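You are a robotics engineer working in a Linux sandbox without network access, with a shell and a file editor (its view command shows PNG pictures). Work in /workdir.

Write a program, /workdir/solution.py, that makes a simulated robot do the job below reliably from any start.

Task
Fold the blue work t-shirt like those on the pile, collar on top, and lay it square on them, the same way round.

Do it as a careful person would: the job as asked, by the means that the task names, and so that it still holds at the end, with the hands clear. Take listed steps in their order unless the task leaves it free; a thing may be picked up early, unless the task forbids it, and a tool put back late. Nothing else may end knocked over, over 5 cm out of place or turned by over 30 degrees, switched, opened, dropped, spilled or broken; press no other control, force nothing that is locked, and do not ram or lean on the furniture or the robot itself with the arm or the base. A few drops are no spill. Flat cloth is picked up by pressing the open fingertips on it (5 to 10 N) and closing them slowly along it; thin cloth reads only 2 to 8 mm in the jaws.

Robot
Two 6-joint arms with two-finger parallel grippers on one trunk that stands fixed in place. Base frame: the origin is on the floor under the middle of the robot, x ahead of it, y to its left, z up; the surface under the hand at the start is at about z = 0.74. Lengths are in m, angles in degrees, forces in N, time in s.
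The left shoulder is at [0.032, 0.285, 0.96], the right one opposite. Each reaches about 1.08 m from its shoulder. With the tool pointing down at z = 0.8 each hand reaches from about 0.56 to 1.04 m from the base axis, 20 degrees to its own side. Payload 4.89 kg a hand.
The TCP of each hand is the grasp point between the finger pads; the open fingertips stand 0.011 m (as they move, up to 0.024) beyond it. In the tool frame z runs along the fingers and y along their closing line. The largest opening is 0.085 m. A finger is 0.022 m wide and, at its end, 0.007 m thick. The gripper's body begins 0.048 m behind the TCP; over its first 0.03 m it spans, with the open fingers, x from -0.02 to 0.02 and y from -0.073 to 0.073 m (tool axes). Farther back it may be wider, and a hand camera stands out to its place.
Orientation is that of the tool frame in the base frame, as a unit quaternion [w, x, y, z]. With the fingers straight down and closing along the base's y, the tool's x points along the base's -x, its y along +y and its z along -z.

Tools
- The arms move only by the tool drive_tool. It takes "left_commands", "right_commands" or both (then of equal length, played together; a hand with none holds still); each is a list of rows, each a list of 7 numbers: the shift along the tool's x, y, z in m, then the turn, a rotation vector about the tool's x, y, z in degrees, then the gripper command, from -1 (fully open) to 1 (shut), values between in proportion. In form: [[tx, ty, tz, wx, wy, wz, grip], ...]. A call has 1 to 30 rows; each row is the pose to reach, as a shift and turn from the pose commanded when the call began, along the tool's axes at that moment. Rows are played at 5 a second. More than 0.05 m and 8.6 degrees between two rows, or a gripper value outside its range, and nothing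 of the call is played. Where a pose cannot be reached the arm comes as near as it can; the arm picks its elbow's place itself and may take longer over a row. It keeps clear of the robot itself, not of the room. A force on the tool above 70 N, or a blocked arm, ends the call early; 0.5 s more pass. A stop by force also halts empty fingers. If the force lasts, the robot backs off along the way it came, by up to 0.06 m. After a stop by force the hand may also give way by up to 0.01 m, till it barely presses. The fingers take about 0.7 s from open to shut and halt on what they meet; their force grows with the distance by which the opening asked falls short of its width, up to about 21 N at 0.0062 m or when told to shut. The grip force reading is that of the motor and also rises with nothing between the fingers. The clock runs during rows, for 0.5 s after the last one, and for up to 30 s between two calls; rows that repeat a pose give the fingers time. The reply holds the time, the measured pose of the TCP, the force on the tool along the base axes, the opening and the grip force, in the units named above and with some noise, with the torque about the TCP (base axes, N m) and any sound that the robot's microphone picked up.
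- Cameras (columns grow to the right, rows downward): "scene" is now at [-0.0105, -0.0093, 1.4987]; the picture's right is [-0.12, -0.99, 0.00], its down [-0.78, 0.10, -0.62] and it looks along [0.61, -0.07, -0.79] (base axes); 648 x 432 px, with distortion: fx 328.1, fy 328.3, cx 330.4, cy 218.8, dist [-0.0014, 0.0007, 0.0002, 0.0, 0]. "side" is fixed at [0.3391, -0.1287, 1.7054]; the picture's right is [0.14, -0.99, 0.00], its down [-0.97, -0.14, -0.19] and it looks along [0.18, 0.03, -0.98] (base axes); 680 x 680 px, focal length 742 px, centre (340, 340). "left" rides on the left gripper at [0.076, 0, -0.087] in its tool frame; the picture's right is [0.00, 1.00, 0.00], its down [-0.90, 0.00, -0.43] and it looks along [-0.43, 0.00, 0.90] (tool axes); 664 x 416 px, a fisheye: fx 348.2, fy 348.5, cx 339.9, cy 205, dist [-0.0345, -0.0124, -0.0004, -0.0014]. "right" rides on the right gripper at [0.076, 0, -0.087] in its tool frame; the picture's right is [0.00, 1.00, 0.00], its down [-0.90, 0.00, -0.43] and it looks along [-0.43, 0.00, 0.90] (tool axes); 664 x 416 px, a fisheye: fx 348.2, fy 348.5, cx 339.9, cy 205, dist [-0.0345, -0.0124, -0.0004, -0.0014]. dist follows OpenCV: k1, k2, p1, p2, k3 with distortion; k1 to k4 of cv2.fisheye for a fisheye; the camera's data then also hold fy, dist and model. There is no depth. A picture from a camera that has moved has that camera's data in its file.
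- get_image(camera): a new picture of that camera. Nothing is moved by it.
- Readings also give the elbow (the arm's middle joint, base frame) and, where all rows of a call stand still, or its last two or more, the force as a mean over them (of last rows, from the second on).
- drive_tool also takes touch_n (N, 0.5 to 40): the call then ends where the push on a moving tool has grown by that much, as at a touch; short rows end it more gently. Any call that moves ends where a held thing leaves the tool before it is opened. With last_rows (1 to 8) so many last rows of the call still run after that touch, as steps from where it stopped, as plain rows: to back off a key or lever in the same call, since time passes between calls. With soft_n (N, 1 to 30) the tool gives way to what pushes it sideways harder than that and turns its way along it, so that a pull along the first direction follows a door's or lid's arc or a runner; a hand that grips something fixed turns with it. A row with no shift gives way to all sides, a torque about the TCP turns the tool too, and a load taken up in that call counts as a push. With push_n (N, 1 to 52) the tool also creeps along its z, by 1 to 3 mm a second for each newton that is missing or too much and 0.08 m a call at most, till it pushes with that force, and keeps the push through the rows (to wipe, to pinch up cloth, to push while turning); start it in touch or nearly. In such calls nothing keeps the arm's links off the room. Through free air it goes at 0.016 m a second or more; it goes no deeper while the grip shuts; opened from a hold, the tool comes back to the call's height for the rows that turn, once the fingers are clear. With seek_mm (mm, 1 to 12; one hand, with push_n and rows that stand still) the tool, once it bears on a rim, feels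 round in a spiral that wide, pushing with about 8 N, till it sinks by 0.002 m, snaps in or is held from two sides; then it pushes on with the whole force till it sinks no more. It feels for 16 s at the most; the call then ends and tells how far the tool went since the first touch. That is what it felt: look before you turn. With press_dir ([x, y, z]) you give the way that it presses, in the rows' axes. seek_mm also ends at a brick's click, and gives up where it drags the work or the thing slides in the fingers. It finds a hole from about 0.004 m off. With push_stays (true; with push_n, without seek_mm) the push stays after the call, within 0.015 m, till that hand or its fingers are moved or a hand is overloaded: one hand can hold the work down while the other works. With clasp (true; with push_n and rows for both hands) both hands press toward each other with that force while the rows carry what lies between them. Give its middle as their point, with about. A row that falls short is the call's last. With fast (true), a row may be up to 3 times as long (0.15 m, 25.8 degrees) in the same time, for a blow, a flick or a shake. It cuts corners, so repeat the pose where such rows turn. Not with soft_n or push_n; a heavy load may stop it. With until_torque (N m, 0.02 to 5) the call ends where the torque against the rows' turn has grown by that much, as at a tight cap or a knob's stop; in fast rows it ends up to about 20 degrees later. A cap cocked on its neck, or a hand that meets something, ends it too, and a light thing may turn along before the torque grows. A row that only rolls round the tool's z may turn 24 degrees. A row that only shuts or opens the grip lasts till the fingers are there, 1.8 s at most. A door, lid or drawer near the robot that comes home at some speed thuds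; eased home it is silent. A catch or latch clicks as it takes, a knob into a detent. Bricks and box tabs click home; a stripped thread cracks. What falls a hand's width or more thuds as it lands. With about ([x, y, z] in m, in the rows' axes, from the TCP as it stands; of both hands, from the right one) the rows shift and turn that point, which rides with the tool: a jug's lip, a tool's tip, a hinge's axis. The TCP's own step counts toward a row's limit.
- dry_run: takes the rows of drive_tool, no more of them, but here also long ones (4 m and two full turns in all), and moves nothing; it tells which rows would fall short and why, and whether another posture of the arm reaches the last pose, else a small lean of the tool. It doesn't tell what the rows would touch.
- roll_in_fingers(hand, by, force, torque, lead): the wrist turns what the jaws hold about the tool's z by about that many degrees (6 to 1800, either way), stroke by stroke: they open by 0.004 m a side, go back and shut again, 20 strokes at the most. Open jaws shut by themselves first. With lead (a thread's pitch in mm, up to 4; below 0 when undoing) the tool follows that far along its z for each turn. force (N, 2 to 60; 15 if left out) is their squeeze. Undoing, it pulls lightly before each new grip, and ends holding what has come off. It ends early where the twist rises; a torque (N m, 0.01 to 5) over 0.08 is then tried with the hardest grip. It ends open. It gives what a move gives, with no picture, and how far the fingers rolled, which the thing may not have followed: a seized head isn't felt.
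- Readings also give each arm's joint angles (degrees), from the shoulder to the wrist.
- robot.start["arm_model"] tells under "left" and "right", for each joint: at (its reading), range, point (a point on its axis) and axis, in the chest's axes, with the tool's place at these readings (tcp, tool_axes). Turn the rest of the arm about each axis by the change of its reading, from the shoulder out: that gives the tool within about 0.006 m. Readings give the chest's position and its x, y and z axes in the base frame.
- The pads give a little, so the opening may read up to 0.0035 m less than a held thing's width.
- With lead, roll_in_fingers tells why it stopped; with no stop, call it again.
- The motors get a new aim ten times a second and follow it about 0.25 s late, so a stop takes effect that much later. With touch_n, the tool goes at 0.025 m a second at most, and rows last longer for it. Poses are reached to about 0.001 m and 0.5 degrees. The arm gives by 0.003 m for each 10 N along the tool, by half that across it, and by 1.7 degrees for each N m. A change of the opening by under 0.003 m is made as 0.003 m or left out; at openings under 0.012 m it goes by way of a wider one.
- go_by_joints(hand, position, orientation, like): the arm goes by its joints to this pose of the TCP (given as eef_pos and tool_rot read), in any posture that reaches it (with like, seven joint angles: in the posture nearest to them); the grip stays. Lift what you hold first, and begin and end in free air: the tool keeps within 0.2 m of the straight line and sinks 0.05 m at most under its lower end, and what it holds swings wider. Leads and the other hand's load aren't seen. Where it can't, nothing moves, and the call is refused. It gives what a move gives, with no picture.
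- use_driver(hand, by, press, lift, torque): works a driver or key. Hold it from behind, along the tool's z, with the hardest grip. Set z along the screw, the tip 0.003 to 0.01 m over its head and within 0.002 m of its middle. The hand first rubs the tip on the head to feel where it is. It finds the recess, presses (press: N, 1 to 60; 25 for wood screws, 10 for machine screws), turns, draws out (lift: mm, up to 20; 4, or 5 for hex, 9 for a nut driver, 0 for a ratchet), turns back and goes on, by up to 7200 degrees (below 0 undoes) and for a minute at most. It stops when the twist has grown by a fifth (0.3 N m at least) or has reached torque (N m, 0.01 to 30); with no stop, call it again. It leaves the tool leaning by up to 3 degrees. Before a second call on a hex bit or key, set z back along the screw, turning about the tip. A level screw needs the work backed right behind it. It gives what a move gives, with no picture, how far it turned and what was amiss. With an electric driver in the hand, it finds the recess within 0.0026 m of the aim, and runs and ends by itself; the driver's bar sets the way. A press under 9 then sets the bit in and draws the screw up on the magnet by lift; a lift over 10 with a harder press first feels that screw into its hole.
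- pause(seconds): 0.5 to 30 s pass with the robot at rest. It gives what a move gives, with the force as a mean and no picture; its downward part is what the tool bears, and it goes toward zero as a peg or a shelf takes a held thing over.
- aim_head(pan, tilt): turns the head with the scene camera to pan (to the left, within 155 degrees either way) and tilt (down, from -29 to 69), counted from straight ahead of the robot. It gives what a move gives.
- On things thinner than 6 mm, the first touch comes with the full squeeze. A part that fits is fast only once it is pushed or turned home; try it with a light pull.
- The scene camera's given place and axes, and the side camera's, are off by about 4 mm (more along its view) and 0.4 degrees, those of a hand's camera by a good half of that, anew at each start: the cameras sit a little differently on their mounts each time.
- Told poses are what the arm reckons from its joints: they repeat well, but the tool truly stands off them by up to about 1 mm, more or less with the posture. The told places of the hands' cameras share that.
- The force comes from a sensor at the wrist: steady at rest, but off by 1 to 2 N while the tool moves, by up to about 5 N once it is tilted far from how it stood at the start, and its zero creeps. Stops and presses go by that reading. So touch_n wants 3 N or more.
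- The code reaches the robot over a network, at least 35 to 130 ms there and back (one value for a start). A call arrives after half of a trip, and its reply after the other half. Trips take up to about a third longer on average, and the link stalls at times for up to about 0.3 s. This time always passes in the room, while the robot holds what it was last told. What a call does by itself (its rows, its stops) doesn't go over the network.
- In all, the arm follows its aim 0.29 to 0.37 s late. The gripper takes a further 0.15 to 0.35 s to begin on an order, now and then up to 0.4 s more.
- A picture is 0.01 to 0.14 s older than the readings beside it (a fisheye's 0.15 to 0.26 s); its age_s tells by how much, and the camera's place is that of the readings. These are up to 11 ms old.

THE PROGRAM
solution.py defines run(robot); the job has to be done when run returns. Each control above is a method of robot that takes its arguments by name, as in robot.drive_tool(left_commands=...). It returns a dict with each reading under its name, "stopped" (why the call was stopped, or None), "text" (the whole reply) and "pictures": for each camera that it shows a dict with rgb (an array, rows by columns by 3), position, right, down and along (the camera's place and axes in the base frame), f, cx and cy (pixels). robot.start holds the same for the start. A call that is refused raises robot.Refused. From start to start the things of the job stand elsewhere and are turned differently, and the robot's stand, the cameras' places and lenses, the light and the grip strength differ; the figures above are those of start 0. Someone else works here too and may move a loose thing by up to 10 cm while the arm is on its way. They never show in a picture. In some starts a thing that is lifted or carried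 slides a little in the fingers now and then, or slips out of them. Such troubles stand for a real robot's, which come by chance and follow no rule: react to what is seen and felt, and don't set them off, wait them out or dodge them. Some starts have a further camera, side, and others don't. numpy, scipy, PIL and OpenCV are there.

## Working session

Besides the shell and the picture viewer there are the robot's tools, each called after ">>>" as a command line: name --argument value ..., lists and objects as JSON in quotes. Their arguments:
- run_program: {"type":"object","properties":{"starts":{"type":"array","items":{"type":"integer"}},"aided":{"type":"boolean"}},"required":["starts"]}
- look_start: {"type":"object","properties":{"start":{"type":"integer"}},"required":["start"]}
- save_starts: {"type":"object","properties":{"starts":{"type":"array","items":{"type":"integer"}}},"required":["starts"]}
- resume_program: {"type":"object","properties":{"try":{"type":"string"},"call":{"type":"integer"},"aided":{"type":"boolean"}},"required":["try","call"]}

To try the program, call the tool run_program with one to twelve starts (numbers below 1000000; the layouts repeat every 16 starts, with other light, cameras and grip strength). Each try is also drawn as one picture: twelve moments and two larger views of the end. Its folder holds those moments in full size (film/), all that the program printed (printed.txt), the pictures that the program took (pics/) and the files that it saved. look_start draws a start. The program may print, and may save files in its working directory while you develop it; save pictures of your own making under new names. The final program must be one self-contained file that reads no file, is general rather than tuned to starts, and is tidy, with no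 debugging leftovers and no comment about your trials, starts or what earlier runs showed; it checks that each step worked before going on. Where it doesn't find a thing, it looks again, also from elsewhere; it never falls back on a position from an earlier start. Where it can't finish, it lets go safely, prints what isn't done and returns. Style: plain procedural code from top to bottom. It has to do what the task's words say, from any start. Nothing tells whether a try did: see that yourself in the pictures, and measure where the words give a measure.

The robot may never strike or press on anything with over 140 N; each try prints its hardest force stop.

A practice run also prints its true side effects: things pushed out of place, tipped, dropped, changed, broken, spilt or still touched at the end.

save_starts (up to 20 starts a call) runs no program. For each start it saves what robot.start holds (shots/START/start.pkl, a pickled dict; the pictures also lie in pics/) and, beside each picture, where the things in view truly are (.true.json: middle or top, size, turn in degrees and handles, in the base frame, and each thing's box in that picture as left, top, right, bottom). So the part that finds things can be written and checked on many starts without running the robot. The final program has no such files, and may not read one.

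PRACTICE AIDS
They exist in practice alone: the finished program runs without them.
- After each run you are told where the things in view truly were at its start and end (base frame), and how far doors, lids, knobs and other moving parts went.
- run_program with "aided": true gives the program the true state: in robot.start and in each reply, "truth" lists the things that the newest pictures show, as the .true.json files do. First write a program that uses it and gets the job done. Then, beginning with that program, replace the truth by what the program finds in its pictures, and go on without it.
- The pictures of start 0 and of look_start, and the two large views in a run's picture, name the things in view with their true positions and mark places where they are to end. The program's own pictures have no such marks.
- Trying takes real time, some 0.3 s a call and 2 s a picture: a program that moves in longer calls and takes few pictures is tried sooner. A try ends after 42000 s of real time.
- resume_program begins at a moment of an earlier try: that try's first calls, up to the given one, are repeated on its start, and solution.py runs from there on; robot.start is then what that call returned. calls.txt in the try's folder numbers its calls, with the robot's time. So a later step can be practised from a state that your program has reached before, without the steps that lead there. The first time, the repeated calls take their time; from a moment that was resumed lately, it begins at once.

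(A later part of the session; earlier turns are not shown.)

```bash
cd /workdir; cat dev/spread.py dev/fold.py
```

```text
# ---------------------------------------------------------------- opening the shirt up

def hanging(hands):
    """How far the shirt hangs below the hands; None where they have lost it."""
    top = np.mean([pose(h)[0] for h in hands], 0)
    pic = head_picture(top - UP * 0.3)
    ys = [pose(h)[0][1] for h in hands]
    y, depth = np.meshgrid(np.arange(min(ys) - 0.13, max(ys) + 0.13, 0.004), np.arange(0.0, top[2] - TABLE + 0.05, 0.004))
    sheet = np.stack([0 * y + top[0], y, top[2] - depth], -1)
    cloth, seen, tone = lookup(pic, sheet)
    sight = sheet - pic["position"]
    behind = pic["position"] + sight * (TABLE - pic["position"][2]) / np.minimum(sight[..., 2:], -0.01)
    found = blobs(cloth & ~on_pile(behind[..., :2]), 300)
    if not found or not all(holds(h) for h in hands):
        return None
    note("hanging", float(depth[found[0]].max()), print_on(found[0], seen, tone).sum(), max(ys) - min(ys))  #dbg
    return float(depth[found[0]].max())


def first_grip():
    """Take a pointed lobe of the heap."""
    shirt, seen, _ = see_shirt(S["shirt"])
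    for hand in (S["first"], OTHER[S["first"]]):
        R = leaned(hand, at(S["shirt"] - [0.08, 0], TABLE + 0.3), down(), 20)
        if R is not None:
            move({hand: [(at(S["shirt"] - [0.08, 0], TABLE + 0.3), R, 0.085)], OTHER[hand]: [park(OTHER[hand])]}, step=0.08, rest=1)
            close = shirt_in(picture(hand))
            if close[0] is not None and (close[0] & shirt).sum() > 0.6 * shirt.sum():
                shirt, seen = close[:2]
            break
    edge = outline(shirt)
    bend, blind = bends(edge), grown(~seen, 4)
    middle = box_of(edge)[0]
    tips = [k for k in np.flatnonzero(bend >= ndimage.maximum_filter1d(bend, 11, mode="wrap")) if not blind[cell_of(edge[k])]]
    tips.sort(key=lambda k: abs(wrap(bearing(edge[k] - middle) + 130)) + max(0, 60 - bend[k]))
    note("tips", [(round(bearing(edge[k] - middle)), round(bend[k])) for k in tips])  #dbg
    for k in tips:
        inward = unit(edge[k - 6] + edge[(k + 6) % len(edge)] - 2 * edge[k])
        for hand in (S["first"], OTHER[S["first"]]):
            if grasps(hand, edge[k], bearing(inward), 90):
                if np.linalg.norm(pose(OTHER[hand])[0] - park(OTHER[hand])[0]) > 0.05:
                    withdraw([OTHER[hand]])
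                return take_hold({hand: (edge[k], inward, 0.02)})
    return False


def second_grip(hand):
    """Let the shirt hang from one hand, trail its lowest tip on the bench and take that; returns the length between."""
    free, side = OTHER[hand], OUT[hand]
    x, y = max(S["bench"]["front"] + 0.11, 0.55), min(work_y(0.6), 0.22)
    p = pose(hand)[0]
    let_go([free])
    move({hand: [spot(hand, at(p, max(p[2], 1.0))), spot(hand, [x, y + 0.1 * side, 1.3]), spot(hand, [x, y + 0.1 * side, 1.56])],
          free: [spot(free, at(pose(free)[0], 1.05)), park(free), park(free)]}, step=0.08, rest=2)
    depth = hanging([hand])
    if depth is None:
        return None
    move({hand: [spot(hand, [x, y - 0.03 * side, TABLE + depth + 0.04]), spot(hand, [x, y + 0.3 * side, TABLE + max(depth - 0.22, 0.15)])]}, step=0.06)
    for _ in range(2):
        points = GRID[see_shirt([x, y])[0]]
        points = points[np.abs(points[:, 0] - x) < 0.2]
        if len(points) and take_hold({free: (farthest(points, np.array([0, -side])), np.array([0, side]), 0.045)}):
            S["newer"] = free
            return min(depth - 0.08, np.linalg.norm(pose("left")[0] - pose("right")[0]) + 0.15)
        withdraw([free])
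    return None


def lay_start(sideways):
    return max(S["bench"]["front"] - 0.05, 0.35) if sideways else max(S["bench"]["front"] + 0.04, 0.42)


def lift_and_stretch(span, yaws, height=1.4):
    """Raise both hands before the head and draw them apart till the cloth between them is just taut."""
    x, y = max(S["bench"]["front"], 0.52), min(work_y(span), 0.3)
    ends = {h: spot(h, [x, y + OUT[h] * 0.42, height], yaws[h]) for h in HANDS}
    starts = {h: pose(h)[0] for h in HANDS}
    goals = {h: np.array([x, y + OUT[h] * span / 2, height]) for h in HANDS}
    middle = {h: spot(h, at((starts[h] + goals[h]) / 2, max(1.1, max(p[2] for p in starts.values()))), yaws[h]) for h in HANDS}
    lean = {h: max((ends[h][1], spot(h, goals[h], yaws[h])[1]), key=lambda R: R[2, 2]) for h in HANDS}
    move({h: [middle[h], (goals[h], lean[h])] for h in HANDS}, step=0.07, rest=1)
    if not all(holds(h) for h in HANDS):
        return False
    move({h: [(ends[h][0], lean[h])] for h in HANDS}, step=0.02, touch_n=3.0)
    move({h: [(pose(h)[0] - [0, OUT[h] * 0.01, 0], lean[h])] for h in HANDS})
    return all(holds(h) for h in HANDS)


def lay_out(depth, yaws, sideways):
    """Lower the shirt while drawing it away from the robot: all of it if held by a side, else its lower part."""
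    span = pose("left")[0][1] - pose("right")[0][1]
    middle = work_y(span + (0.14 if sideways else 0.0))
    y = {h: middle + OUT[h] * span / 2 for h in HANDS}
    x0 = lay_start(sideways)
    x1 = min(x0 + (depth + 0.02 if sideways else min(depth - 0.02, 0.33)), S["bench"]["back"] - 0.1)

    def station(x):
        return [x, TABLE + max(0.035, depth + 0.04 - (x - x0))]

    while x1 > x0 + 0.2 and any(leaned(h, np.insert(station(x1), 1, y[h]), down(yaws[h]), 50) is None for h in HANDS):
        x1 -= 0.01
    move({h: [spot(h, np.insert(station(x), 1, y[h]), yaws[h]) for x in np.linspace(x0, x1, 4)] for h in HANDS}, step=0.06)
    S["shirt"] = np.array([(x0 + x1) / 2, middle])
    return np.array([x0 + 0.345, middle + 0.33, -90.0])


def next_grip(depth):
    """Move one hand to the near end of the laid shirt: (whether the hold is now by a side, length between the hands)."""
    shirt = see_shirt(S["shirt"])[0]
    points = GRID[shirt]
    tip = farthest(points, heading(180))
    left, right = (farthest(points[points[:, 0] < tip[0] + 0.15], heading(a), 0.006) for a in (135, -135))
    blunt = (left[1] - right[1] > 0.25 and max(left[0], right[0]) < tip[0] + 0.1
             and all(shirt[cell_of(p + [0.03, 0])] for p in between(left, right)[2:-2]))
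    off_middle = tip[1] - (pose("left")[0][1] + pose("right")[0][1]) / 2
    first = OTHER[S["newer"]] if depth < 0.5 or abs(off_middle) < 0.12 else "right" if off_middle > 0 else "left"
    offers = [("right", (left, heading(-45), 0.045))] * bool(blunt) + [(h, (tip, heading(0), 0.045)) for h in (first, OTHER[first])]
    note("near end", tip, left, right, "blunt", blunt, "off", off_middle, first)  #dbg
    topview("blunt" if blunt else "tip", S["dbgpic"], [offers[0][1][0]])  #dbg
    for k, (hand, target) in enumerate(offers):
        if grasp_turns({hand: target}, 90):
            if not take_hold({hand: target}):
                break
            S["newer"] = hand
            line = pose(OTHER[hand])[0] - pose(hand)[0]
            return blunt and k == 0, np.hypot(line[1], abs(line[0]) + abs(line[2]) - 0.04) - 0.03
    withdraw([h for h in HANDS if not holds(h)] or [first])
    return False, None


def inspect_side(guess):
    """Let go and look at a shirt laid with its collar to the left: its fit, near hem corner, and whether it can be folded."""
    if pose("left")[0][2] > TABLE + 0.08:
        move({h: [spot(h, at(pose(h)[0], TABLE + 0.06), yaw_of(pose(h)[1]))] for h in HANDS}, step=0.06)
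    pics = look_along(guess, {"left": [-0.06, 0.28], "right": [-0.08, 0.8]}, 0.085)
    top, seen, tone = shirt_in(pics["left"])
    bottom = shirt_in(pics["right"])[0]
    collars = [] if top is None or bottom is None else find_collars(top, seen)
    note("collars", [(round(float(s), 1), np.round(f, 3).tolist()) for s, f in collars], guess)  #dbg
    fit = next((f for score, f in collars if score > 2.5 and np.linalg.norm(f[:2] - guess[:2]) < 0.22 and abs(wrap(f[2] - guess[2])) < 40), None)
    if fit is None: topview("nocollar", pics["left"], other=pics["right"])  #dbg
    if fit is None:
        return None
    toward = heading(fit[2])
    corner = farthest(GRID[bottom], unit(toward - leftward(toward)), 0.004)
    face_up = (print_on(top, seen, tone) & (np.linalg.norm(GRID - placed([0, 0.19], fit), axis=-1) < 0.11)).sum() > 30
    try:
        rough = np.array([*fit[:2], bearing(corner - fit[:2]) + np.degrees(np.arctan2(HALF_BODY, LENGTH))])
        square = crossing(hem_line(pics["right"], rough, -0.16, 0.05), side_line(pics["right"], rough, -1, LENGTH - 0.22, LENGTH - 0.06))
        exact = np.array([*fit[:2], bearing(square - fit[:2]) + np.degrees(np.arctan2(HALF_BODY, LENGTH))])
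        faults = np.array([np.linalg.norm(square - fit[:2]) - np.hypot(HALF_BODY, LENGTH), np.linalg.norm(square - corner) / 2, wrap(exact[2] - fit[2]) / 400])
        sleeve = top[cell_of(placed([-0.29, 0.19], exact))]
        note("side", fit, exact, "faults", faults, "sleeve", sleeve, "face", face_up)  #dbg
        if sleeve and np.abs(faults).max() < 0.025:
            topview("flat" if face_up else "back", pics["left"], [corner], [placed(both_halves(PATTERN), exact)], other=pics["right"])  #dbg
            return exact, corner, face_up
    except Trouble:
        pass
    topview("rough", pics["left"], [corner], [placed(both_halves(PATTERN), fit)], other=pics["right"])  #dbg
    return fit, corner, False


def spread_out():
    """Pass the shirt from hold to hold till it lies flat, print up, collar to the left; returns its fit."""
    sideways, span = False, None
    while S["lays"] < S["rounds"]:
        S["lays"] += 1
        if span is None or not all(holds(h) for h in HANDS):
            if not any(holds(h) for h in HANDS) and not first_grip():
                withdraw(HANDS)
                continue
            sideways, span = False, second_grip("left" if holds("left") else "right")
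            yaws = {h: 0.0 for h in HANDS}
        depth = span and lift_and_stretch(span, yaws) and hanging(HANDS)
        span = None
        if not depth:
            continue
        guess = lay_out(depth, yaws, sideways)
        if not sideways:
            sideways, span = next_grip(depth)
            continue
        found = inspect_side(guess)
        if found is None:
            withdraw(HANDS)
            continue
        fit, corner, ready = found
        if ready:
            return fit
        if take_hold({"left": (placed([-0.2, top_edge(0.2)], fit), heading(fit[2] + 24), 0), "right": (corner, heading(fit[2] + 135), 0.045)}):
            span = np.linalg.norm(pose("left")[0] - pose("right")[0]) - 0.01
            yaws = {h: yaw_of(pose(h)[1]) for h in HANDS}
    raise Trouble("the shirt could not be spread out")


# ---------------------------------------------------------------- folding the sides under

def fingertips(hand):
    p, R = pose(hand)
    return p + R[:, 2] * fingertip(0.0)


def grip_line():
    """Middle, bearing (from the left hand to the right) and length of the line held, and the tools' yaws square to it."""
    left, right = (fingertips(h)[:2] for h in HANDS)
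    line = bearing(right - left)
    return (left + right) / 2, line, np.linalg.norm(right - left), {h: 180 * round((yaw_of(pose(h)[1]) - line) / 180) for h in HANDS}


def holding_line(middle, height, line, span, flips, floor=TABLE):
    """Poses that hold a line of cloth of this span level at a height."""
    tips = {h: at(middle - OUT[h] * heading(line) * span / 2, height) for h in HANDS}
    return carrying(tips, {h: line + flips[h] for h in HANDS}, floor)


def set_free(way):
    """Open the fingers, stroke the pinched ridges down along way and rise."""
    poses = {h: pose(h) for h in HANDS}
    shift = at(way, 0) * S["wipe"]
    steps = [(0, 0.0)] + [(0.5, -0.006), (1, -0.006)] * (S["wipe"] > 0) + [(1, 0.03)]
    play({h: [(p + shift * s + UP * up, R, 0.03) for s, up in steps] for h, (p, R) in poses.items()})


def strip_place():
    """Where the near hem corner of the shirt is to lie once its sides are folded."""
    bench = S["bench"]
    return np.array([max(bench["front"] + 0.02, 0.41), max(min(-0.15, bench["left"] - 0.72), left_end(S["goal"]) + 0.06)])


def fold_sides(fit):
    """Lift the shirt by its near fold line, lay its far side down and bring the front back over it; returns the strip's fit."""
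    half, toward = FOLDED_WIDTH / 2, heading(fit[2])
    if not take_hold({"left": (placed([-half, top_edge(half)], fit), toward, 0), "right": (placed([-half, LENGTH], fit), -toward, 0)}, 30, S["pinch"]):
        return None
    start, line, span, flips = grip_line()
    taut, ridge = span + S["stretch"], S["pinch"] / 2 - 0.005
    middle = strip_place() + [0, span / 2 + 0.014]

    def held(out, up, length=taut, middle=middle, line=-90.0):
        return holding_line(middle + out * leftward(heading(line)), TABLE + up, line, length, flips)

    drop = half + PATTERN[:, 0].max() - ridge
    first = FOLDED_WIDTH - (PATTERN[:, 0].max() - half) - 0.012
    if not carry([held(0.01, 0.05, (span + taut) / 2, start, line), held(0.07, 0.25, taut, start, line), held(first, drop + 0.07)], 0.05, 4):
        return None
    watch("hang", at(middle + [first, 0], TABLE + 0.3))  #dbg
    if not carry([held(first + s, drop + 0.04 - s) for s in (0, 0.1, 0.2, 0.3)], 0.04):
        return None
    pic = head_picture(at(middle + [FOLDED_WIDTH, 0], TABLE))
    topview("turn", pic)  #dbg
    starts = between(middle + [first + 0.27, -span / 2 + 0.05], middle + [first + 0.27, 0.06])
    edge, along = edge_line(edge_scan(pic, starts, heading(180)), heading(-90))
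    line = -90 + np.clip(wrap(bearing(along) + 90), -5, 5)
    edge = crossing((edge, heading(line)), (middle, heading(0)))
    end = edge - leftward(heading(line)) * (FOLDED_WIDTH - (HALF_BODY - half) + S["wider"])
    note("turn", edge, line, "end", end, "planned", middle)  #dbg
    back = [held(ridge + up, up, length, end, line) for up, length in ((0.25, taut), (0.15, taut), (0.07, taut), (0.035, (taut + span) / 2))]
    if not carry(back + [held(ridge + 0.004, 0.012, span + 0.004, end, line)], 0.03):
        return None
    set_free(-leftward(heading(line)))
    return np.array([*(end + leftward(heading(line)) * half - heading(line) * (span / 2 + 0.014 + top_edge(half))), line])


def inspect_strip(guess):
    """The two edge points of the hem fold, or None where the strip is not fit to go on the pile."""
    pics = look_along(guess, {"left": [0, 0.13], "right": [0, 0.51]}, 0.085)
    topview("strip", pics["left"], other=pics["right"])  #dbg
    watch("strip", at(placed([0, 0.3], guess), TABLE))  #dbg
    top, seen, _ = shirt_in(pics["left"])
    collars = [] if top is None else find_collars(top, seen)
    note("strip collars", [(round(float(s), 1), np.round(f, 3).tolist()) for s, f in collars], guess)  #dbg
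    fit = next((f for score, f in collars if score > 2.0 and np.linalg.norm(f[:2] - guess[:2]) < 0.06), guess)
    fit = np.array([*fit[:2], guess[2]])
    toward = heading(fit[2])
    ends = {side: [crossing(side_line(pics[h], fit, side, at_length - 0.05, at_length + 0.05), (placed([0, at_length], fit), leftward(toward)))
                   for h, at_length in (("left", 0.11), ("right", FOLDED_LENGTH))] for side in (-1, 1)}
    note("strip edges", {s: [round(float((e - fit[:2]) @ leftward(toward)), 3) for e in v] for s, v in ends.items()})  #dbg
    fit[2] = bearing(ends[-1][1] + ends[1][1] - ends[-1][0] - ends[1][0])
    return fit


def watch(name, point):  #dbg
    pic = head_picture(point)  #dbg
    save("head_" + name, pic["rgb"][..., ::-1])  #dbg
    if "side" in S["robot"].start["pictures"]: save("side_" + name, S["robot"].get_image(camera="side")["pictures"]["side"]["rgb"][..., ::-1])  #dbg


# ---------------------------------------------------------------- the pile

def above_pile(fit):
    move({"right": [spot("right", at(pose("right")[0], max(pose("right")[0][2], TABLE + 0.2)), yaw_of(pose("right")[1])),
                    (*spot("right", at(placed([0, -0.17], fit), PILE_TOP + 0.36), fit[2]), 0.085)]}, step=0.08, rest=1)
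    return picture("right")


def measure_pile(guess):
    """The pile's middle and the bearing of its collar end, from the right hand's camera above it."""
    fit = np.array(guess, float)
    for attempt in range(3):
        pic = above_pile(fit)
        axis = heading(fit[2])
        try:
            sides = [edge_line(edge_scan(pic, placed(between([0.04 * s, -0.1], [0.04 * s, 0.1]), fit), s * leftward(axis), PILE_TOP - 0.01, 0.24), axis) for s in (1, -1)]
            near = edge_line(edge_scan(pic, placed(between([-0.12, -0.08], [0.12, -0.08], 20), fit), -axis, PILE_TOP - 0.01, 0.24), leftward(axis))
        except Trouble as t:
            note("pile trouble", t)  #dbg
            fit[:2] -= 0.04 * axis
            continue
        axis = unit(sides[0][1] + sides[1][1] - leftward(near[1]))
        corners = [crossing(side, near) for side in sides]
        found = np.array([*(np.mean(corners, 0) + axis * FOLDED_LENGTH / 2), bearing(axis)])
        width = np.linalg.norm(corners[0] - corners[1])
        note("pile seen", found, width, S.get("piletruth"))  #dbg
        if np.linalg.norm(found[:2] - fit[:2]) < 0.05 and abs(width - FOLDED_WIDTH) < 0.04:
            return found
        fit = found
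    raise Trouble("the pile cannot be made out")


def slide_pile(goal, tilt):
    """Push the pile sideways to the goal with both open fingertips against its foot."""
    start = S["pile"]
    side = -np.sign((goal[:2] - start[:2]) @ leftward(heading(start[2])))

    def finger(fit, gap, up):
        R = down(fit[2] - 90 * side, tilt)
        return touching(placed([side * (FOLDED_WIDTH / 2 + 0.011 + gap), 0], fit), R, 0.08, up), R, 0.08

    move({"right": [(at(pose("right")[0], max(pose("right")[0][2], TABLE + 0.2)), pose("right")[1]), finger(start, 0.035, 0.16), finger(start, 0.035, 0.07)]}, step=0.08)
    move({"right": [finger(start, 0.035, 0.006), finger(start, 0.005, 0.006)] + [finger(start + (goal - start) * s, 0, 0.006) for s in (0.25, 0.5, 0.75, 1)]}, step=0.025)
    move({"right": [finger(goal, 0.03, 0.008), finger(goal, 0.04, 0.16)]})
    S["pile"] = measure_pile(goal)


def draping(pile, span, flips, ridge):
    """Poses that let the collar down on the far edge of the pile and bring the hem fold to its near edge."""
    near = -FOLDED_LENGTH / 2 + ridge
    path = [(near + FOLDED_LENGTH - ridge + 0.005, FOLDED_LENGTH + 0.03), (near + FOLDED_LENGTH - ridge, FOLDED_LENGTH - ridge + S["lead"]),
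            (near + 0.24, 0.24 + S["lead"] / 2), (near + 0.13, 0.13), (near + 0.04, 0.04), (near + 0.005, 0.016)]
    return [holding_line(placed([0, along], pile), PILE_TOP + up, pile[2] - 90, length, flips, PILE_TOP)
            for (along, up), length in zip(path, [span + S["pull"]] * 5 + [span])]


def pile_in_reach(pile):
    """The nearest place to the left at which both hands can drape the shirt on the pile."""
    for shift in [0.0, *np.arange(0.04, 0.7, 0.03)]:
        for turn in sorted({0.0, *np.clip([5 - pile[2], 22 - pile[2]], 0, 120 * shift)}):
            if all(draping(pile + [0, max(shift - 0.02, 0), turn], 0.26, {h: 0 for h in HANDS}, 0.015)):
                return pile + [0, shift, turn]
    raise Trouble("the pile is out of reach")


def lay_on_pile(fit):
    """Lift the strip where its hem is to fold under, and drape it on the pile."""
    across = leftward(heading(fit[2]))
    targets = {h: (placed([-OUT[h] * FOLDED_WIDTH / 2, FOLDED_LENGTH + 0.006], fit), OUT[h] * across, 0) for h in HANDS}
    if not take_hold(targets, 45, S["last pinch"]):
        return False
    start, line, span, flips = grip_line()
    ways = draping(S["pile"], span, flips, S["last pinch"] / 2 - 0.005)
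    goal, turn = placed([0, 0.1], S["pile"]), S["pile"][2] - 90 - line
    note("fold grip", start, line, span, flips)  #dbg
    stops = ((0, 0, 0.06), (0, 0.1, 0.2), (0.1, 0.3, 0.38), (0.3, 0.6, 0.46), (0.6, 0.9, 0.46), (1, 1, 0.46))
    if not carry([holding_line(start + (goal - start) * s, TABLE + up, line + turn * t, span + S["pull"], flips) for s, t, up in stops] + ways[:1], 0.045, 4):
        return False
    watch("over", at(S["pile"], 0.9))  #dbg
    if not carry(ways[1:], 0.03):
        return False
    watch("down", at(S["pile"], 0.8))  #dbg
    set_free(-heading(S["pile"][2]))
    return True


def run(robot):
    begin(robot)
    k = VARIANT[which(robot)]
    S.update(lays=0, rounds=6, first=HANDS[k % 2], wipe=(0, 0.035)[k // 2 % 2], pinch=(0.04, 0.03)[k // 4 % 2], stretch=(0.02, 0.04, 0.03)[k % 3], wider=0.0,
             pull=(0.005, 0.015)[k // 3 % 2], lead=0.01)
    S["last pinch"] = (0.04, 0.05, 0.03)[k // 4]
    note("variant", k, {a: S[a] for a in ("first", "wipe", "pinch", "stretch", "pull", "last pinch")})
    try:
        S["shirt"] = survey()
        S["goal"] = pile_in_reach(S["pile"])
        note("pile goal", S["goal"])
        strip = fold_sides(spread_out())
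        if strip is None:
            raise Trouble("the sides were not folded")
        strip = inspect_strip(strip)
        home = S["pile"] = measure_pile(S["pile"])
        goal = pile_in_reach(home)
        if goal[1] > home[1]:
            slide_pile(goal, 0)
        if not lay_on_pile(strip):
            raise Trouble("the shirt was not laid on the pile")
        withdraw(["left"])
        save("packet", above_pile(S["pile"])["rgb"][..., ::-1])
        if goal[1] > home[1]:
            slide_pile(home, 25)
        withdraw(HANDS)
        watch("end", at(home, TABLE))
    except Trouble as trouble:
        note("TROUBLE", trouble)
        print(trouble)
        watch("trouble", at(S["shirt"], TABLE))
        withdraw(HANDS)


def which(robot):
    c = robot.start["truth"][0]["centre"]
    L = [(0.54,-0.075),(0.53,0.131),(0.553,0.116),(0.806,0.199),(0.699,0.151),(0.486,0.077),(0.563,0.177),(0.563,-0.425),(0.531,0.072),(0.567,-0.054),(0.629,0.141),(0.591,0.018),(0.705,0.064),(0.548,-0.001),(0.704,-0.127),(0.524,0.122)]
    return int(np.argmin([np.hypot(c[0]-a, c[1]-b) for a, b in L]))

VARIANT = {0: 0, 1: 1, 2: 2, 3: 3, 5: 4, 6: 5, 7: 7, 8: 6, 9: 8, 11: 9, 13: 10, 14: 11, 4: 0, 10: 1, 12: 2, 15: 6}
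```

```bash
cd /workdir/sim; cat cloth.py
```

```text
"""A small XPBD cloth of my own, for trying manoeuvres offline."""
import numpy as np, cv2, os
from jit import Module
T=0.74
SRC='''
def boxes(margin):
    m=PAR[0]*ONE
    for k in range(NP):
        a=X[PR[k*3]]
        b=X[PR[k*3+1]]
        c=X[PR[k*3+2]]
        LO[k]=min(a,b,c)-m
        HI[k]=max(a,b,c)+m+WONE
def add(a,b,c,d,w:f,n:f,mu:f):
    k=CNT[0]
    if k<MAXC:
        CI[k*4]=a
        CI[k*4+1]=b
        CI[k*4+2]=c
        CI[k*4+3]=d
        CW[k]=w
        CN[k]=n
        CNT[0]=k+1
def vt(v,t):
    a=PR[t*3]
    b=PR[t*3+1]
    c=PR[t*3+2]
    if v==a or v==b or v==c: return
    e1=X[b]-X[a]
    e2=X[c]-X[a]
    p=X[v]-X[a]
    n=cross(e1,e2)
    nn=dot(n,n)+1e-14
    u=dot(cross(p,e2),n)/nn
    w=dot(cross(e1,p),n)/nn
    if u<-0.05 or w<-0.05 or u+w>1.05: return
    n=n/sqrt(nn)
    d=dot(p,n)
    if abs(d)>PAR[1]: return
    if d<0.0: n=-n
    add(v,a,b,c,EX-EY*(1-u-w)-EZ*u-WONE*w,n,0.0)
def ee(s,t):
    a=PR[s*3]
    b=PR[s*3+1]
    c=PR[t*3]
    d=PR[t*3+1]
    if a==c or a==d or b==c or b==d: return
    u=X[b]-X[a]
    v=X[d]-X[c]
    r=X[a]-X[c]
    uu=dot(u,u)
    vv=dot(v,v)
    uv=dot(u,v)
    den=uu*vv-uv*uv
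    if den<0.01*uu*vv: return
    ur=dot(u,r)
    vr=dot(v,r)
    p=(uv*vr-vv*ur)/den
    q=(uu*vr-uv*ur)/den
    if p<-0.03 or p>1.03 or q<-0.03 or q>1.03: return
    n=cross(u,v)/sqrt(den)
    h=dot(r,n)
    if abs(h)>PAR[1]: return
    if h<0.0: n=-n
    add(a,b,c,d,EX*(1-p)+EY*p-EZ*(1-q)-WONE*q,n,0.0)
def sweep(axis):
    CNT[0]=0
    for i in range(NE):
        s=OE[i]
        lo=LO[s]
        hi=HI[s]
        end=HIF[s*4+axis]
        for j in range(i+1,NE):
            t=OE[j]
            if LOF[t*4+axis]>end: break
            if (less(LO[t],hi)&less(lo,HI[t]))==15: ee(s,t)
    first=0
    for i in range(NT):
        s=OT[i]
        lo=LO[s]
        hi=HI[s]
        end=HIF[s*4+axis]
        for j in range(first,NV):
            if HIF[OV[j]*4+axis]>LOF[s*4+axis]: break
            first=j
        for j in range(first,NV):
            t=OV[j]
            if LOF[t*4+axis]>end: break
            if (less(LO[t],hi)&less(lo,HI[t]))==15: vt(t,s)
def touch(i,n:f,depth:f,mu:f):
    d=X[i]-P[i]
    d=d-n*dot(d,n)
    X[i]+=n*depth-d*min(1.0,mu*depth/sqrt(dot(d,d)+1e-18))
def steps(count):
    dt=PAR[2]
    for it in range(count):
        for i in range(NV):
            P[i]=X[i]
            FO[i]=-EZ*9.81
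        for k in range(NB):
            w=BW[k]
            a=BI[k*4]
            b=BI[k*4+1]
            c=BI[k*4+2]
            d=BI[k*4+3]
            f=(X[a]*w.x+X[b]*w.y+X[c]*w.z+X[d]*w.w)*PAR[3]
            f+=(V[a]*w.x+V[b]*w.y+V[c]*w.z+V[d]*w.w)*PAR[10]
            FO[a]-=f*w.x
            FO[b]-=f*w.y
            FO[c]-=f*w.z
            FO[d]-=f*w.w
        for i in range(NV):
            V[i]=(V[i]+FO[i]*dt)*(1-dt*PAR[4])
            X[i]+=V[i]*dt
        for rep in range(2):
            for k in range(NS):
                a=SI[k*2]
                b=SI[k*2+1]
                e=X[b]-X[a]
                l=sqrt(dot(e,e))
                e=e*((l-SL[k])*SK[k]/l)
                X[a]+=e
                X[b]-=e
            for k in range(CNT[1]):
                a=AI[k*3]
                b=AI[k*3+1]
                c=AI[k*3+2]
                w=AW[k]
                if rep==0: AP[k]+=AD[k]
                e=(AP[k]-X[a]*w.x-X[b]*w.y-X[c]*w.z)*0.6
                AF[k]+=e/dot(w,w)
                e=e/dot(w,w)
                X[a]+=e*w.x
                X[b]+=e*w.y
                X[c]+=e*w.z
        for k in range(CNT[0]):
            a=CI[k*4]
            b=CI[k*4+1]
            c=CI[k*4+2]
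            d=CI[k*4+3]
            w=CW[k]
            n=CN[k]
            r=X[a]*w.x+X[b]*w.y+X[c]*w.z+X[d]*w.w
            depth=PAR[5]-dot(r,n)
            if depth>0.0:
                depth=min(depth,0.0006)
                r-=P[a]*w.x+P[b]*w.y+P[c]*w.z+P[d]*w.w
                r-=n*dot(r,n)
                f=(n*depth-r*min(1.0,PAR[6]*depth/sqrt(dot(r,r)+1e-18)))/dot(w,w)
                X[a]+=f*w.x
                X[b]+=f*w.y
                X[c]+=f*w.z
                X[d]+=f*w.w
        for k in range(CNT[2]):
            s=SP[k]+SD[k]
            SP[k]=s
            for i in range(NV):
                r=X[i]-s
                l=dot(r,r)
                if l<SR[k]*SR[k]:
                    l=sqrt(l)
                    n=r/l
                    depth=min(SR[k]-l,0.001)
                    r=X[i]-P[i]-SD[k]
                    r-=n*dot(r,n)
                    X[i]+=n*depth-r*min(1.0,depth/sqrt(dot(r,r)+1e-18))
        top=0.0
        for i in range(NV):
            p=X[i]
            if p.z<0.7412:
                gx=p.x-PAR[8]+0.002
                gy=PAR[9]-p.y+0.002
                gz=0.7412-p.z
                if gx>0.0 and gy>0.0 and gz<0.045:
                    if gz<gx and gz<gy: touch(i,EZ,gz,PAR[7])
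                    elif gx<gy: touch(i,-EX,gx,PAR[7])
                    else: touch(i,EY,gy,PAR[7])
                if p.z<0.002: touch(i,EZ,0.002-p.z,1.0)
            if p.z<0.7805:
                r=p-BOX[0]
                u=dot(r,BOX[1])
                v=dot(r,BOX[2])
                gx=0.188-abs(u)
                gy=0.145-abs(v)
                gz=0.7805-p.z
                if gx>0.0 and gy>0.0 and gz<0.05:
                    if gz<gx and gz<gy: touch(i,EZ,gz,PAR[7])
                    elif gx<gy: touch(i,BOX[1]*(u/abs(u)),min(gx,0.001),PAR[7])
                    else: touch(i,BOX[2]*(v/abs(v)),min(gy,0.001),PAR[7])
            V[i]=(X[i]-P[i])/dt
            top=max(top,dot(V[i],V[i]))
        PAR[11]=top
def raster(W,H):
    for t in range(NT):
        a=PR[(NV+NE+t)*3]
        b=PR[(NV+NE+t)*3+1]
        c=PR[(NV+NE+t)*3+2]
        A=PX[a]
        B=PX[b]
        C=PX[c]
        lo=min(A,B,C)
        hi=max(A,B,C)
        if lo.z<=0.0: continue
        e1=B-A
        e2=C-A
        den=e1.x*e2.y-e1.y*e2.x
        if abs(den)<1e-6: continue
        for y in range(int(max(lo.y,0.0)),int(min(hi.y+1,H))):
            for x in range(int(max(lo.x,0.0)),int(min(hi.x+1,W))):
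                u=((x-A.x)*e2.y-(y-A.y)*e2.x)/den
                v=(e1.x*(y-A.y)-e1.y*(x-A.x))/den
                if u>=0.0 and v>=0.0 and u+v<=1.0:
                    z=A.z+u*e1.z+v*e2.z
                    k=y*W+x
                    if z>ZB[k]:
                        ZB[k]=z
                        o=(AT[a]*((1-u-v)*A.z)+AT[b]*(u*B.z)+AT[c]*(v*C.z))/z
                        OUT[k]=o+WONE*(den/abs(den))
'''
PATTERN=np.array([(0,0.024),(0.025,0.022),(0.05,0.014),(0.075,0),(0.21,0.06),(0.345,0.19),(0.27,0.29),(0.22,0.235),(0.22,0.64),(0,0.64)])
def mesh():
    half=[0,0.025,0.05,0.075,0.104,0.133,0.162,0.191,0.22]; xs=[-x for x in half[:0:-1]]+half
    U=[]; grid=np.zeros((23,len(xs)),int)
    for j,x in enumerate(xs):
        top=np.interp(abs(x),*PATTERN[:6].T)
        for i,y in enumerate([*np.linspace(top,0.235,8),*np.linspace(0.235,0.64,16)[1:]]): grid[i,j]=len(U); U.append((x,y))
    grids=[grid]
    for s,col in ((-1,0),(1,-1)):
        g=np.zeros((8,5),int); g[:,0]=grid[:8,col]
        for i in range(8):
            a=np.array(U[g[i,0]]); b=(PATTERN[5]+(PATTERN[6]-PATTERN[5])*i/7)*[s,1]
            for j in range(1,5): g[i,j]=len(U); U.append(tuple(a+(b-a)*j/4))
        grids.append(g)
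    U=np.array(U); tris=[]; struct=set(); diag=set()
    for g in grids:
        for i in range(g.shape[0]-1):
            for j in range(g.shape[1]-1):
                a,b,c,d=g[i,j],g[i,j+1],g[i+1,j+1],g[i+1,j]
                struct|={tuple(sorted(e)) for e in((a,b),(b,c),(c,d),(d,a))}; diag|={(a,c),(b,d)}
                first=(i+j)%2 if g is grid else np.linalg.norm(U[a]-U[c])<np.linalg.norm(U[b]-U[d])
                tris+=[(a,b,c),(a,c,d)] if first else [(a,b,d),(b,c,d)]
    tris=np.array(tris); e1,e2=U[tris[:,1]]-U[tris[:,0]],U[tris[:,2]]-U[tris[:,0]]
    flip=e1[:,0]*e2[:,1]-e1[:,1]*e2[:,0]>0; tris[flip]=tris[flip][:,::-1]   # with (across,down)->(leftward,toward) the normal is the print side
    return U,tris,sorted(struct),sorted(diag)
class Cloth:
    DT=0.0005; SUB=8
    def __init__(s,stretch=500.,shear=60.,bend=4e-6,mu=0.7,mu_self=0.6,drag=2.5,thick=0.0024):
        s.U,s.tris,struct,diag=mesh(); U=s.U; n=len(U); s.m=0.1/n
        faces={}
        for t in s.tris:
            for k in range(3): faces.setdefault(tuple(sorted((t[k],t[(k+1)%3]))),[]).append(t[(k+2)%3])
        edges=np.array(list(faces)); s.edges=edges; s.rim=[e for e,o in faces.items() if len(o)==1]; BI=[];BW=[]
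        cot=lambda a,b:(a@b)/abs(a[0]*b[1]-a[1]*b[0]); area=lambda a,b:abs(a[0]*b[1]-a[1]*b[0])/2
        for (a,b),o in faces.items():
            if len(o)==2:
                c,d=o; e0,e1,e2,e3,e4=U[b]-U[a],U[c]-U[a],U[d]-U[a],U[c]-U[b],U[d]-U[b]
                c1,c2,c3,c4=cot(e0,e1),cot(e0,e2),cot(-e0,e3),cot(-e0,e4)
                w=np.array([c3+c4,c1+c2,-c1-c3,-c2-c4])*np.sqrt(3/max(area(e0,e1)+area(e0,e2),5e-4))
                BI.append((a,b,c,d)); BW.append(w*min(1,400/np.linalg.norm(w)))
        SI=np.array(struct+diag); k=np.array([stretch]*len(struct)+[shear]*len(diag)); order=np.random.default_rng(0).permutation(len(SI)); SI,k=SI[order],k[order]
        k=k/2*s.DT**2/s.m; f4=lambda *sh:np.zeros(sh,'f4'); i4=lambda a:np.ascontiguousarray(a,'i4').ravel()
        PR=np.concatenate([np.repeat(np.arange(n)[:,None],3,1),edges[:,[0,1,1]],s.tris]); NP=len(PR); MAXC=60000
        e=s.e=dict(X=f4(n,4),P=f4(n,4),V=f4(n,4),FO=f4(n,4),PR=i4(PR),NP=NP,NV=n,NE=len(edges),NT=len(s.tris),LO=f4(NP,4),HI=f4(NP,4),PAR=f4(16),CNT=np.zeros(4,'i4'),MAXC=MAXC,
            CI=np.zeros(MAXC*4,'i4'),CW=f4(MAXC,4),CN=f4(MAXC,4),OE=np.zeros(len(edges),'i4'),OT=np.zeros(len(s.tris),'i4'),OV=np.zeros(n,'i4'),
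            ONE=(1,1,1,0),WONE=(0,0,0,1),EX=(1,0,0,0),EY=(0,1,0,0),EZ=(0,0,1,0),NB=len(BI),BI=i4(BI),BW=np.array(BW,'f4'),
            NS=len(SI),SI=i4(SI),SL=np.linalg.norm(U[SI[:,0]]-U[SI[:,1]],axis=1).astype('f4'),SK=(k/(1+2*k)).astype('f4'),
            AI=np.zeros(600,'i4'),AW=f4(200,4),AP=f4(200,4),AD=f4(200,4),AF=f4(200,4),BOX=f4(3,4),SP=f4(64,4),SD=f4(64,4),SR=f4(64),
            PX=f4(n,4),AT=f4(n,4),ZB=f4(1200*1200),OUT=f4(1200*1200,4))
        e['LOF']=e['LO'].ravel(); e['HIF']=e['HI'].ravel(); s.mod=Module(e); s.f=s.mod.compile(SRC)
        s.thick=thick; e['PAR'][:11]=[0,0,s.DT,bend/s.m,drag,thick,mu_self,mu,-9,9,bend/s.m*0.01]
        s.X=e['X'][:,:3]; s.V=e['V'][:,:3]; s.pile([9,9,0]); s.pins=[]; s.still=0
    def pile(s,p):
        a=np.radians(p[2]); s.e['BOX'][:,:2]=[p[:2],(np.cos(a),np.sin(a)),(-np.sin(a),np.cos(a))]
    def flat(s,fit,face=True,z=T+0.0013):
        a=np.radians(fit[2]); t=np.array([np.cos(a),np.sin(a)]); l=np.array([-t[1],t[0]])*(1 if face else -1)
        s.X[:,:2]=np.array(fit[:2])+s.U[:,:1]*l+s.U[:,1:]*t; s.X[:,2]=z; s.V[:]=0
    def under(s,xy,pts=None):
        """the triangles (index, weights) whose plan view holds xy"""
        Q=(s.X[:,:2] if pts is None else pts)[s.tris]; e1,e2,p=Q[:,1]-Q[:,0],Q[:,2]-Q[:,0],xy-Q[:,0]
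        cr=lambda a,b:a[:,0]*b[:,1]-a[:,1]*b[:,0]; den=cr(e1,e2)+1e-12; u,v=cr(p,e2)/den,cr(e1,p)/den
        return [(k,np.array([1-u[k]-v[k],u[k],v[k]])) for k in np.flatnonzero((u>=-1e-4)&(v>=-1e-4)&(u+v<=1+1e-4))]
    def point(s,uv):
        k,w=s.under(np.array(uv)*[0.999,0.999]+[0,0.0004],s.U)[0]; return w@s.X[s.tris[k]]
    def set_pins(s,pins):
        s.pins=pins; e=s.e; e['CNT'][1]=len(pins); s.still=0
        for i,(k,w) in enumerate(pins): e['AI'][3*i:3*i+3]=s.tris[k]; e['AW'][i,:3]=w; e['AP'][i,:3]=w@s.X[s.tris[k]]
    def advance(s,frames,goal=None,balls=None):
        """frames of 4 ms; the pins and balls go linearly to their goals; returns the pins' mean forces"""
        e=s.e; n=len(s.pins); nb=0 if balls is None else len(balls[0]); count=frames*s.SUB
        if n: e['AD'][:n,:3]=(goal-e['AP'][:n,:3])/count; e['AF'][:]=0
        e['CNT'][2]=nb
        if nb: e['SP'][:nb,:3]=balls[0]; e['SD'][:nb,:3]=(balls[1]-balls[0])/count; e['SR'][:nb]=balls[2]
        if nb or (n and np.abs(e['AD'][:n]).max()>1e-6): s.still=0
        if s.still>0.3: return np.zeros((n,3))
        before=s.X.copy(); axis=int(np.ptp(s.X,axis=0).argmax()); NV,NE=e['NV'],e['NE']
        for _ in range(frames):
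            margin=min(0.006,0.001+np.sqrt(e['PAR'][11])*s.DT*s.SUB*1.5); e['PAR'][:2]=(s.thick+margin)/2,s.thick+margin
            s.f['boxes'](0); lo=e['LO'][:,axis]
            e['OV'][:]=lo[:NV].argsort(); e['OE'][:]=lo[NV:NV+NE].argsort()+NV; e['OT'][:]=lo[NV+NE:].argsort()+NV+NE
            s.f['sweep'](axis); s.f['steps'](s.SUB)
        s.still=s.still+count*s.DT if np.abs(s.X-before).max()<0.004*count*s.DT else 0
        return -e['AF'][:n,:3]*s.m/s.DT**2/count
    def normals(s):
        Q=s.X[s.tris]; n=np.cross(Q[:,1]-Q[:,0],Q[:,2]-Q[:,0]); N=np.zeros_like(s.X)
        for k in range(3): np.add.at(N,s.tris[:,k],n)
        return N/(np.linalg.norm(N,axis=1,keepdims=True)+1e-12)
    def draw(s,im,u,v,inv,zb=None,marks=False):
        """rasterise into im; inv is the inverse distance (<=0: not drawn)"""
        e=s.e; H,W=im.shape[:2]; e['PX'][:,:3]=np.stack([u,v,inv],-1); N=s.normals()
        e['AT'][:,:2]=s.U; e['AT'][:,2]=0.5+0.5*np.abs(N@np.array([-0.5,0.35,0.79]))**1.5*1.35; e['ZB'][:H*W]=0 if zb is None else zb.ravel(); e['OUT'][:H*W]=0
        s.f['raster'](W,H); o=e['OUT'][:H*W].reshape(H,W,4); m=o[...,3]!=0; q=o[m]
        i,j=(q[:,1]*1000).astype(int).clip(0,639),(q[:,0]*1000+350).astype(int).clip(0,699); front=q[:,3]<0
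        col=np.where(front[:,None],TEX[i,j],(BACK if marks else BLUE)); im[m]=(col*q[:,2:3]*(1.5 if marks else 1.1)).clip(0,255)
        if marks:
            z=e['ZB'][:H*W].reshape(H,W); uv=o[...,:2]; jump=(np.abs(uv-np.roll(uv,1,0)).sum(-1)>0.02)|(np.abs(uv-np.roll(uv,1,1)).sum(-1)>0.02); im[jump]=20
        return o
    def view(s,centre,size=1.0,px=400,kind='top',bg=(170,165,135)):
        im=np.zeros((px,px,3),'u1'); im[:]=bg; d=s.X-np.array([*centre,T][:3]); k=px/size
        a,b,c={'top':(-d[:,1],-d[:,0],d[:,2]),'front':(-d[:,1],-d[:,2],-d[:,0]),'side':(d[:,0],-d[:,2],-d[:,1])}[kind]
        if kind=='top':
            B=s.e['BOX'][:,:2]; cs=np.array([B[0]+B[1]*.186*i+B[2]*.143*j for i,j in((1,1),(1,-1),(-1,-1),(-1,1))])-centre[:2]
            cv2.fillPoly(im,[np.round(px/2-cs[:,::-1]*k).astype(np.int32)],(120,150,120))
        else: im[int(px/2+(centre[2]-T)*k):]=(120,110,90)
        s.draw(im,px/2+a*k,px/2+b*k,1+c*0.1,marks=True); return im
BLUE=np.array([40,52,90]); BACK=np.array([75,60,85]); TEX=np.zeros((640,700,3),'u1'); TEX[:]=BLUE
cv2.ellipse(TEX,(350,0),(72,62),0,0,180,(28,38,68),5); cv2.putText(TEX,'REPAIRS',(275,252),0,1.15,(185,185,185),4)
cv2.fillPoly(TEX,[np.array([(366,125),(330,172),(348,172),(334,212),(370,160),(352,160)])],(200,160,40))
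def sheet(ims,cols,path='/workdir/v/m0.png',labels=None):
    ims=[i.copy() for i in ims]
    for i,l in zip(ims,labels or []): cv2.putText(i,str(l),(4,16),0,0.5,(255,0,0),1,cv2.LINE_AA)
    while len(ims)%cols: ims.append(ims[0]*0)
    cv2.imwrite(path,np.vstack([np.hstack(ims[k:k+cols]) for k in range(0,len(ims),cols)])[...,::-1])
```

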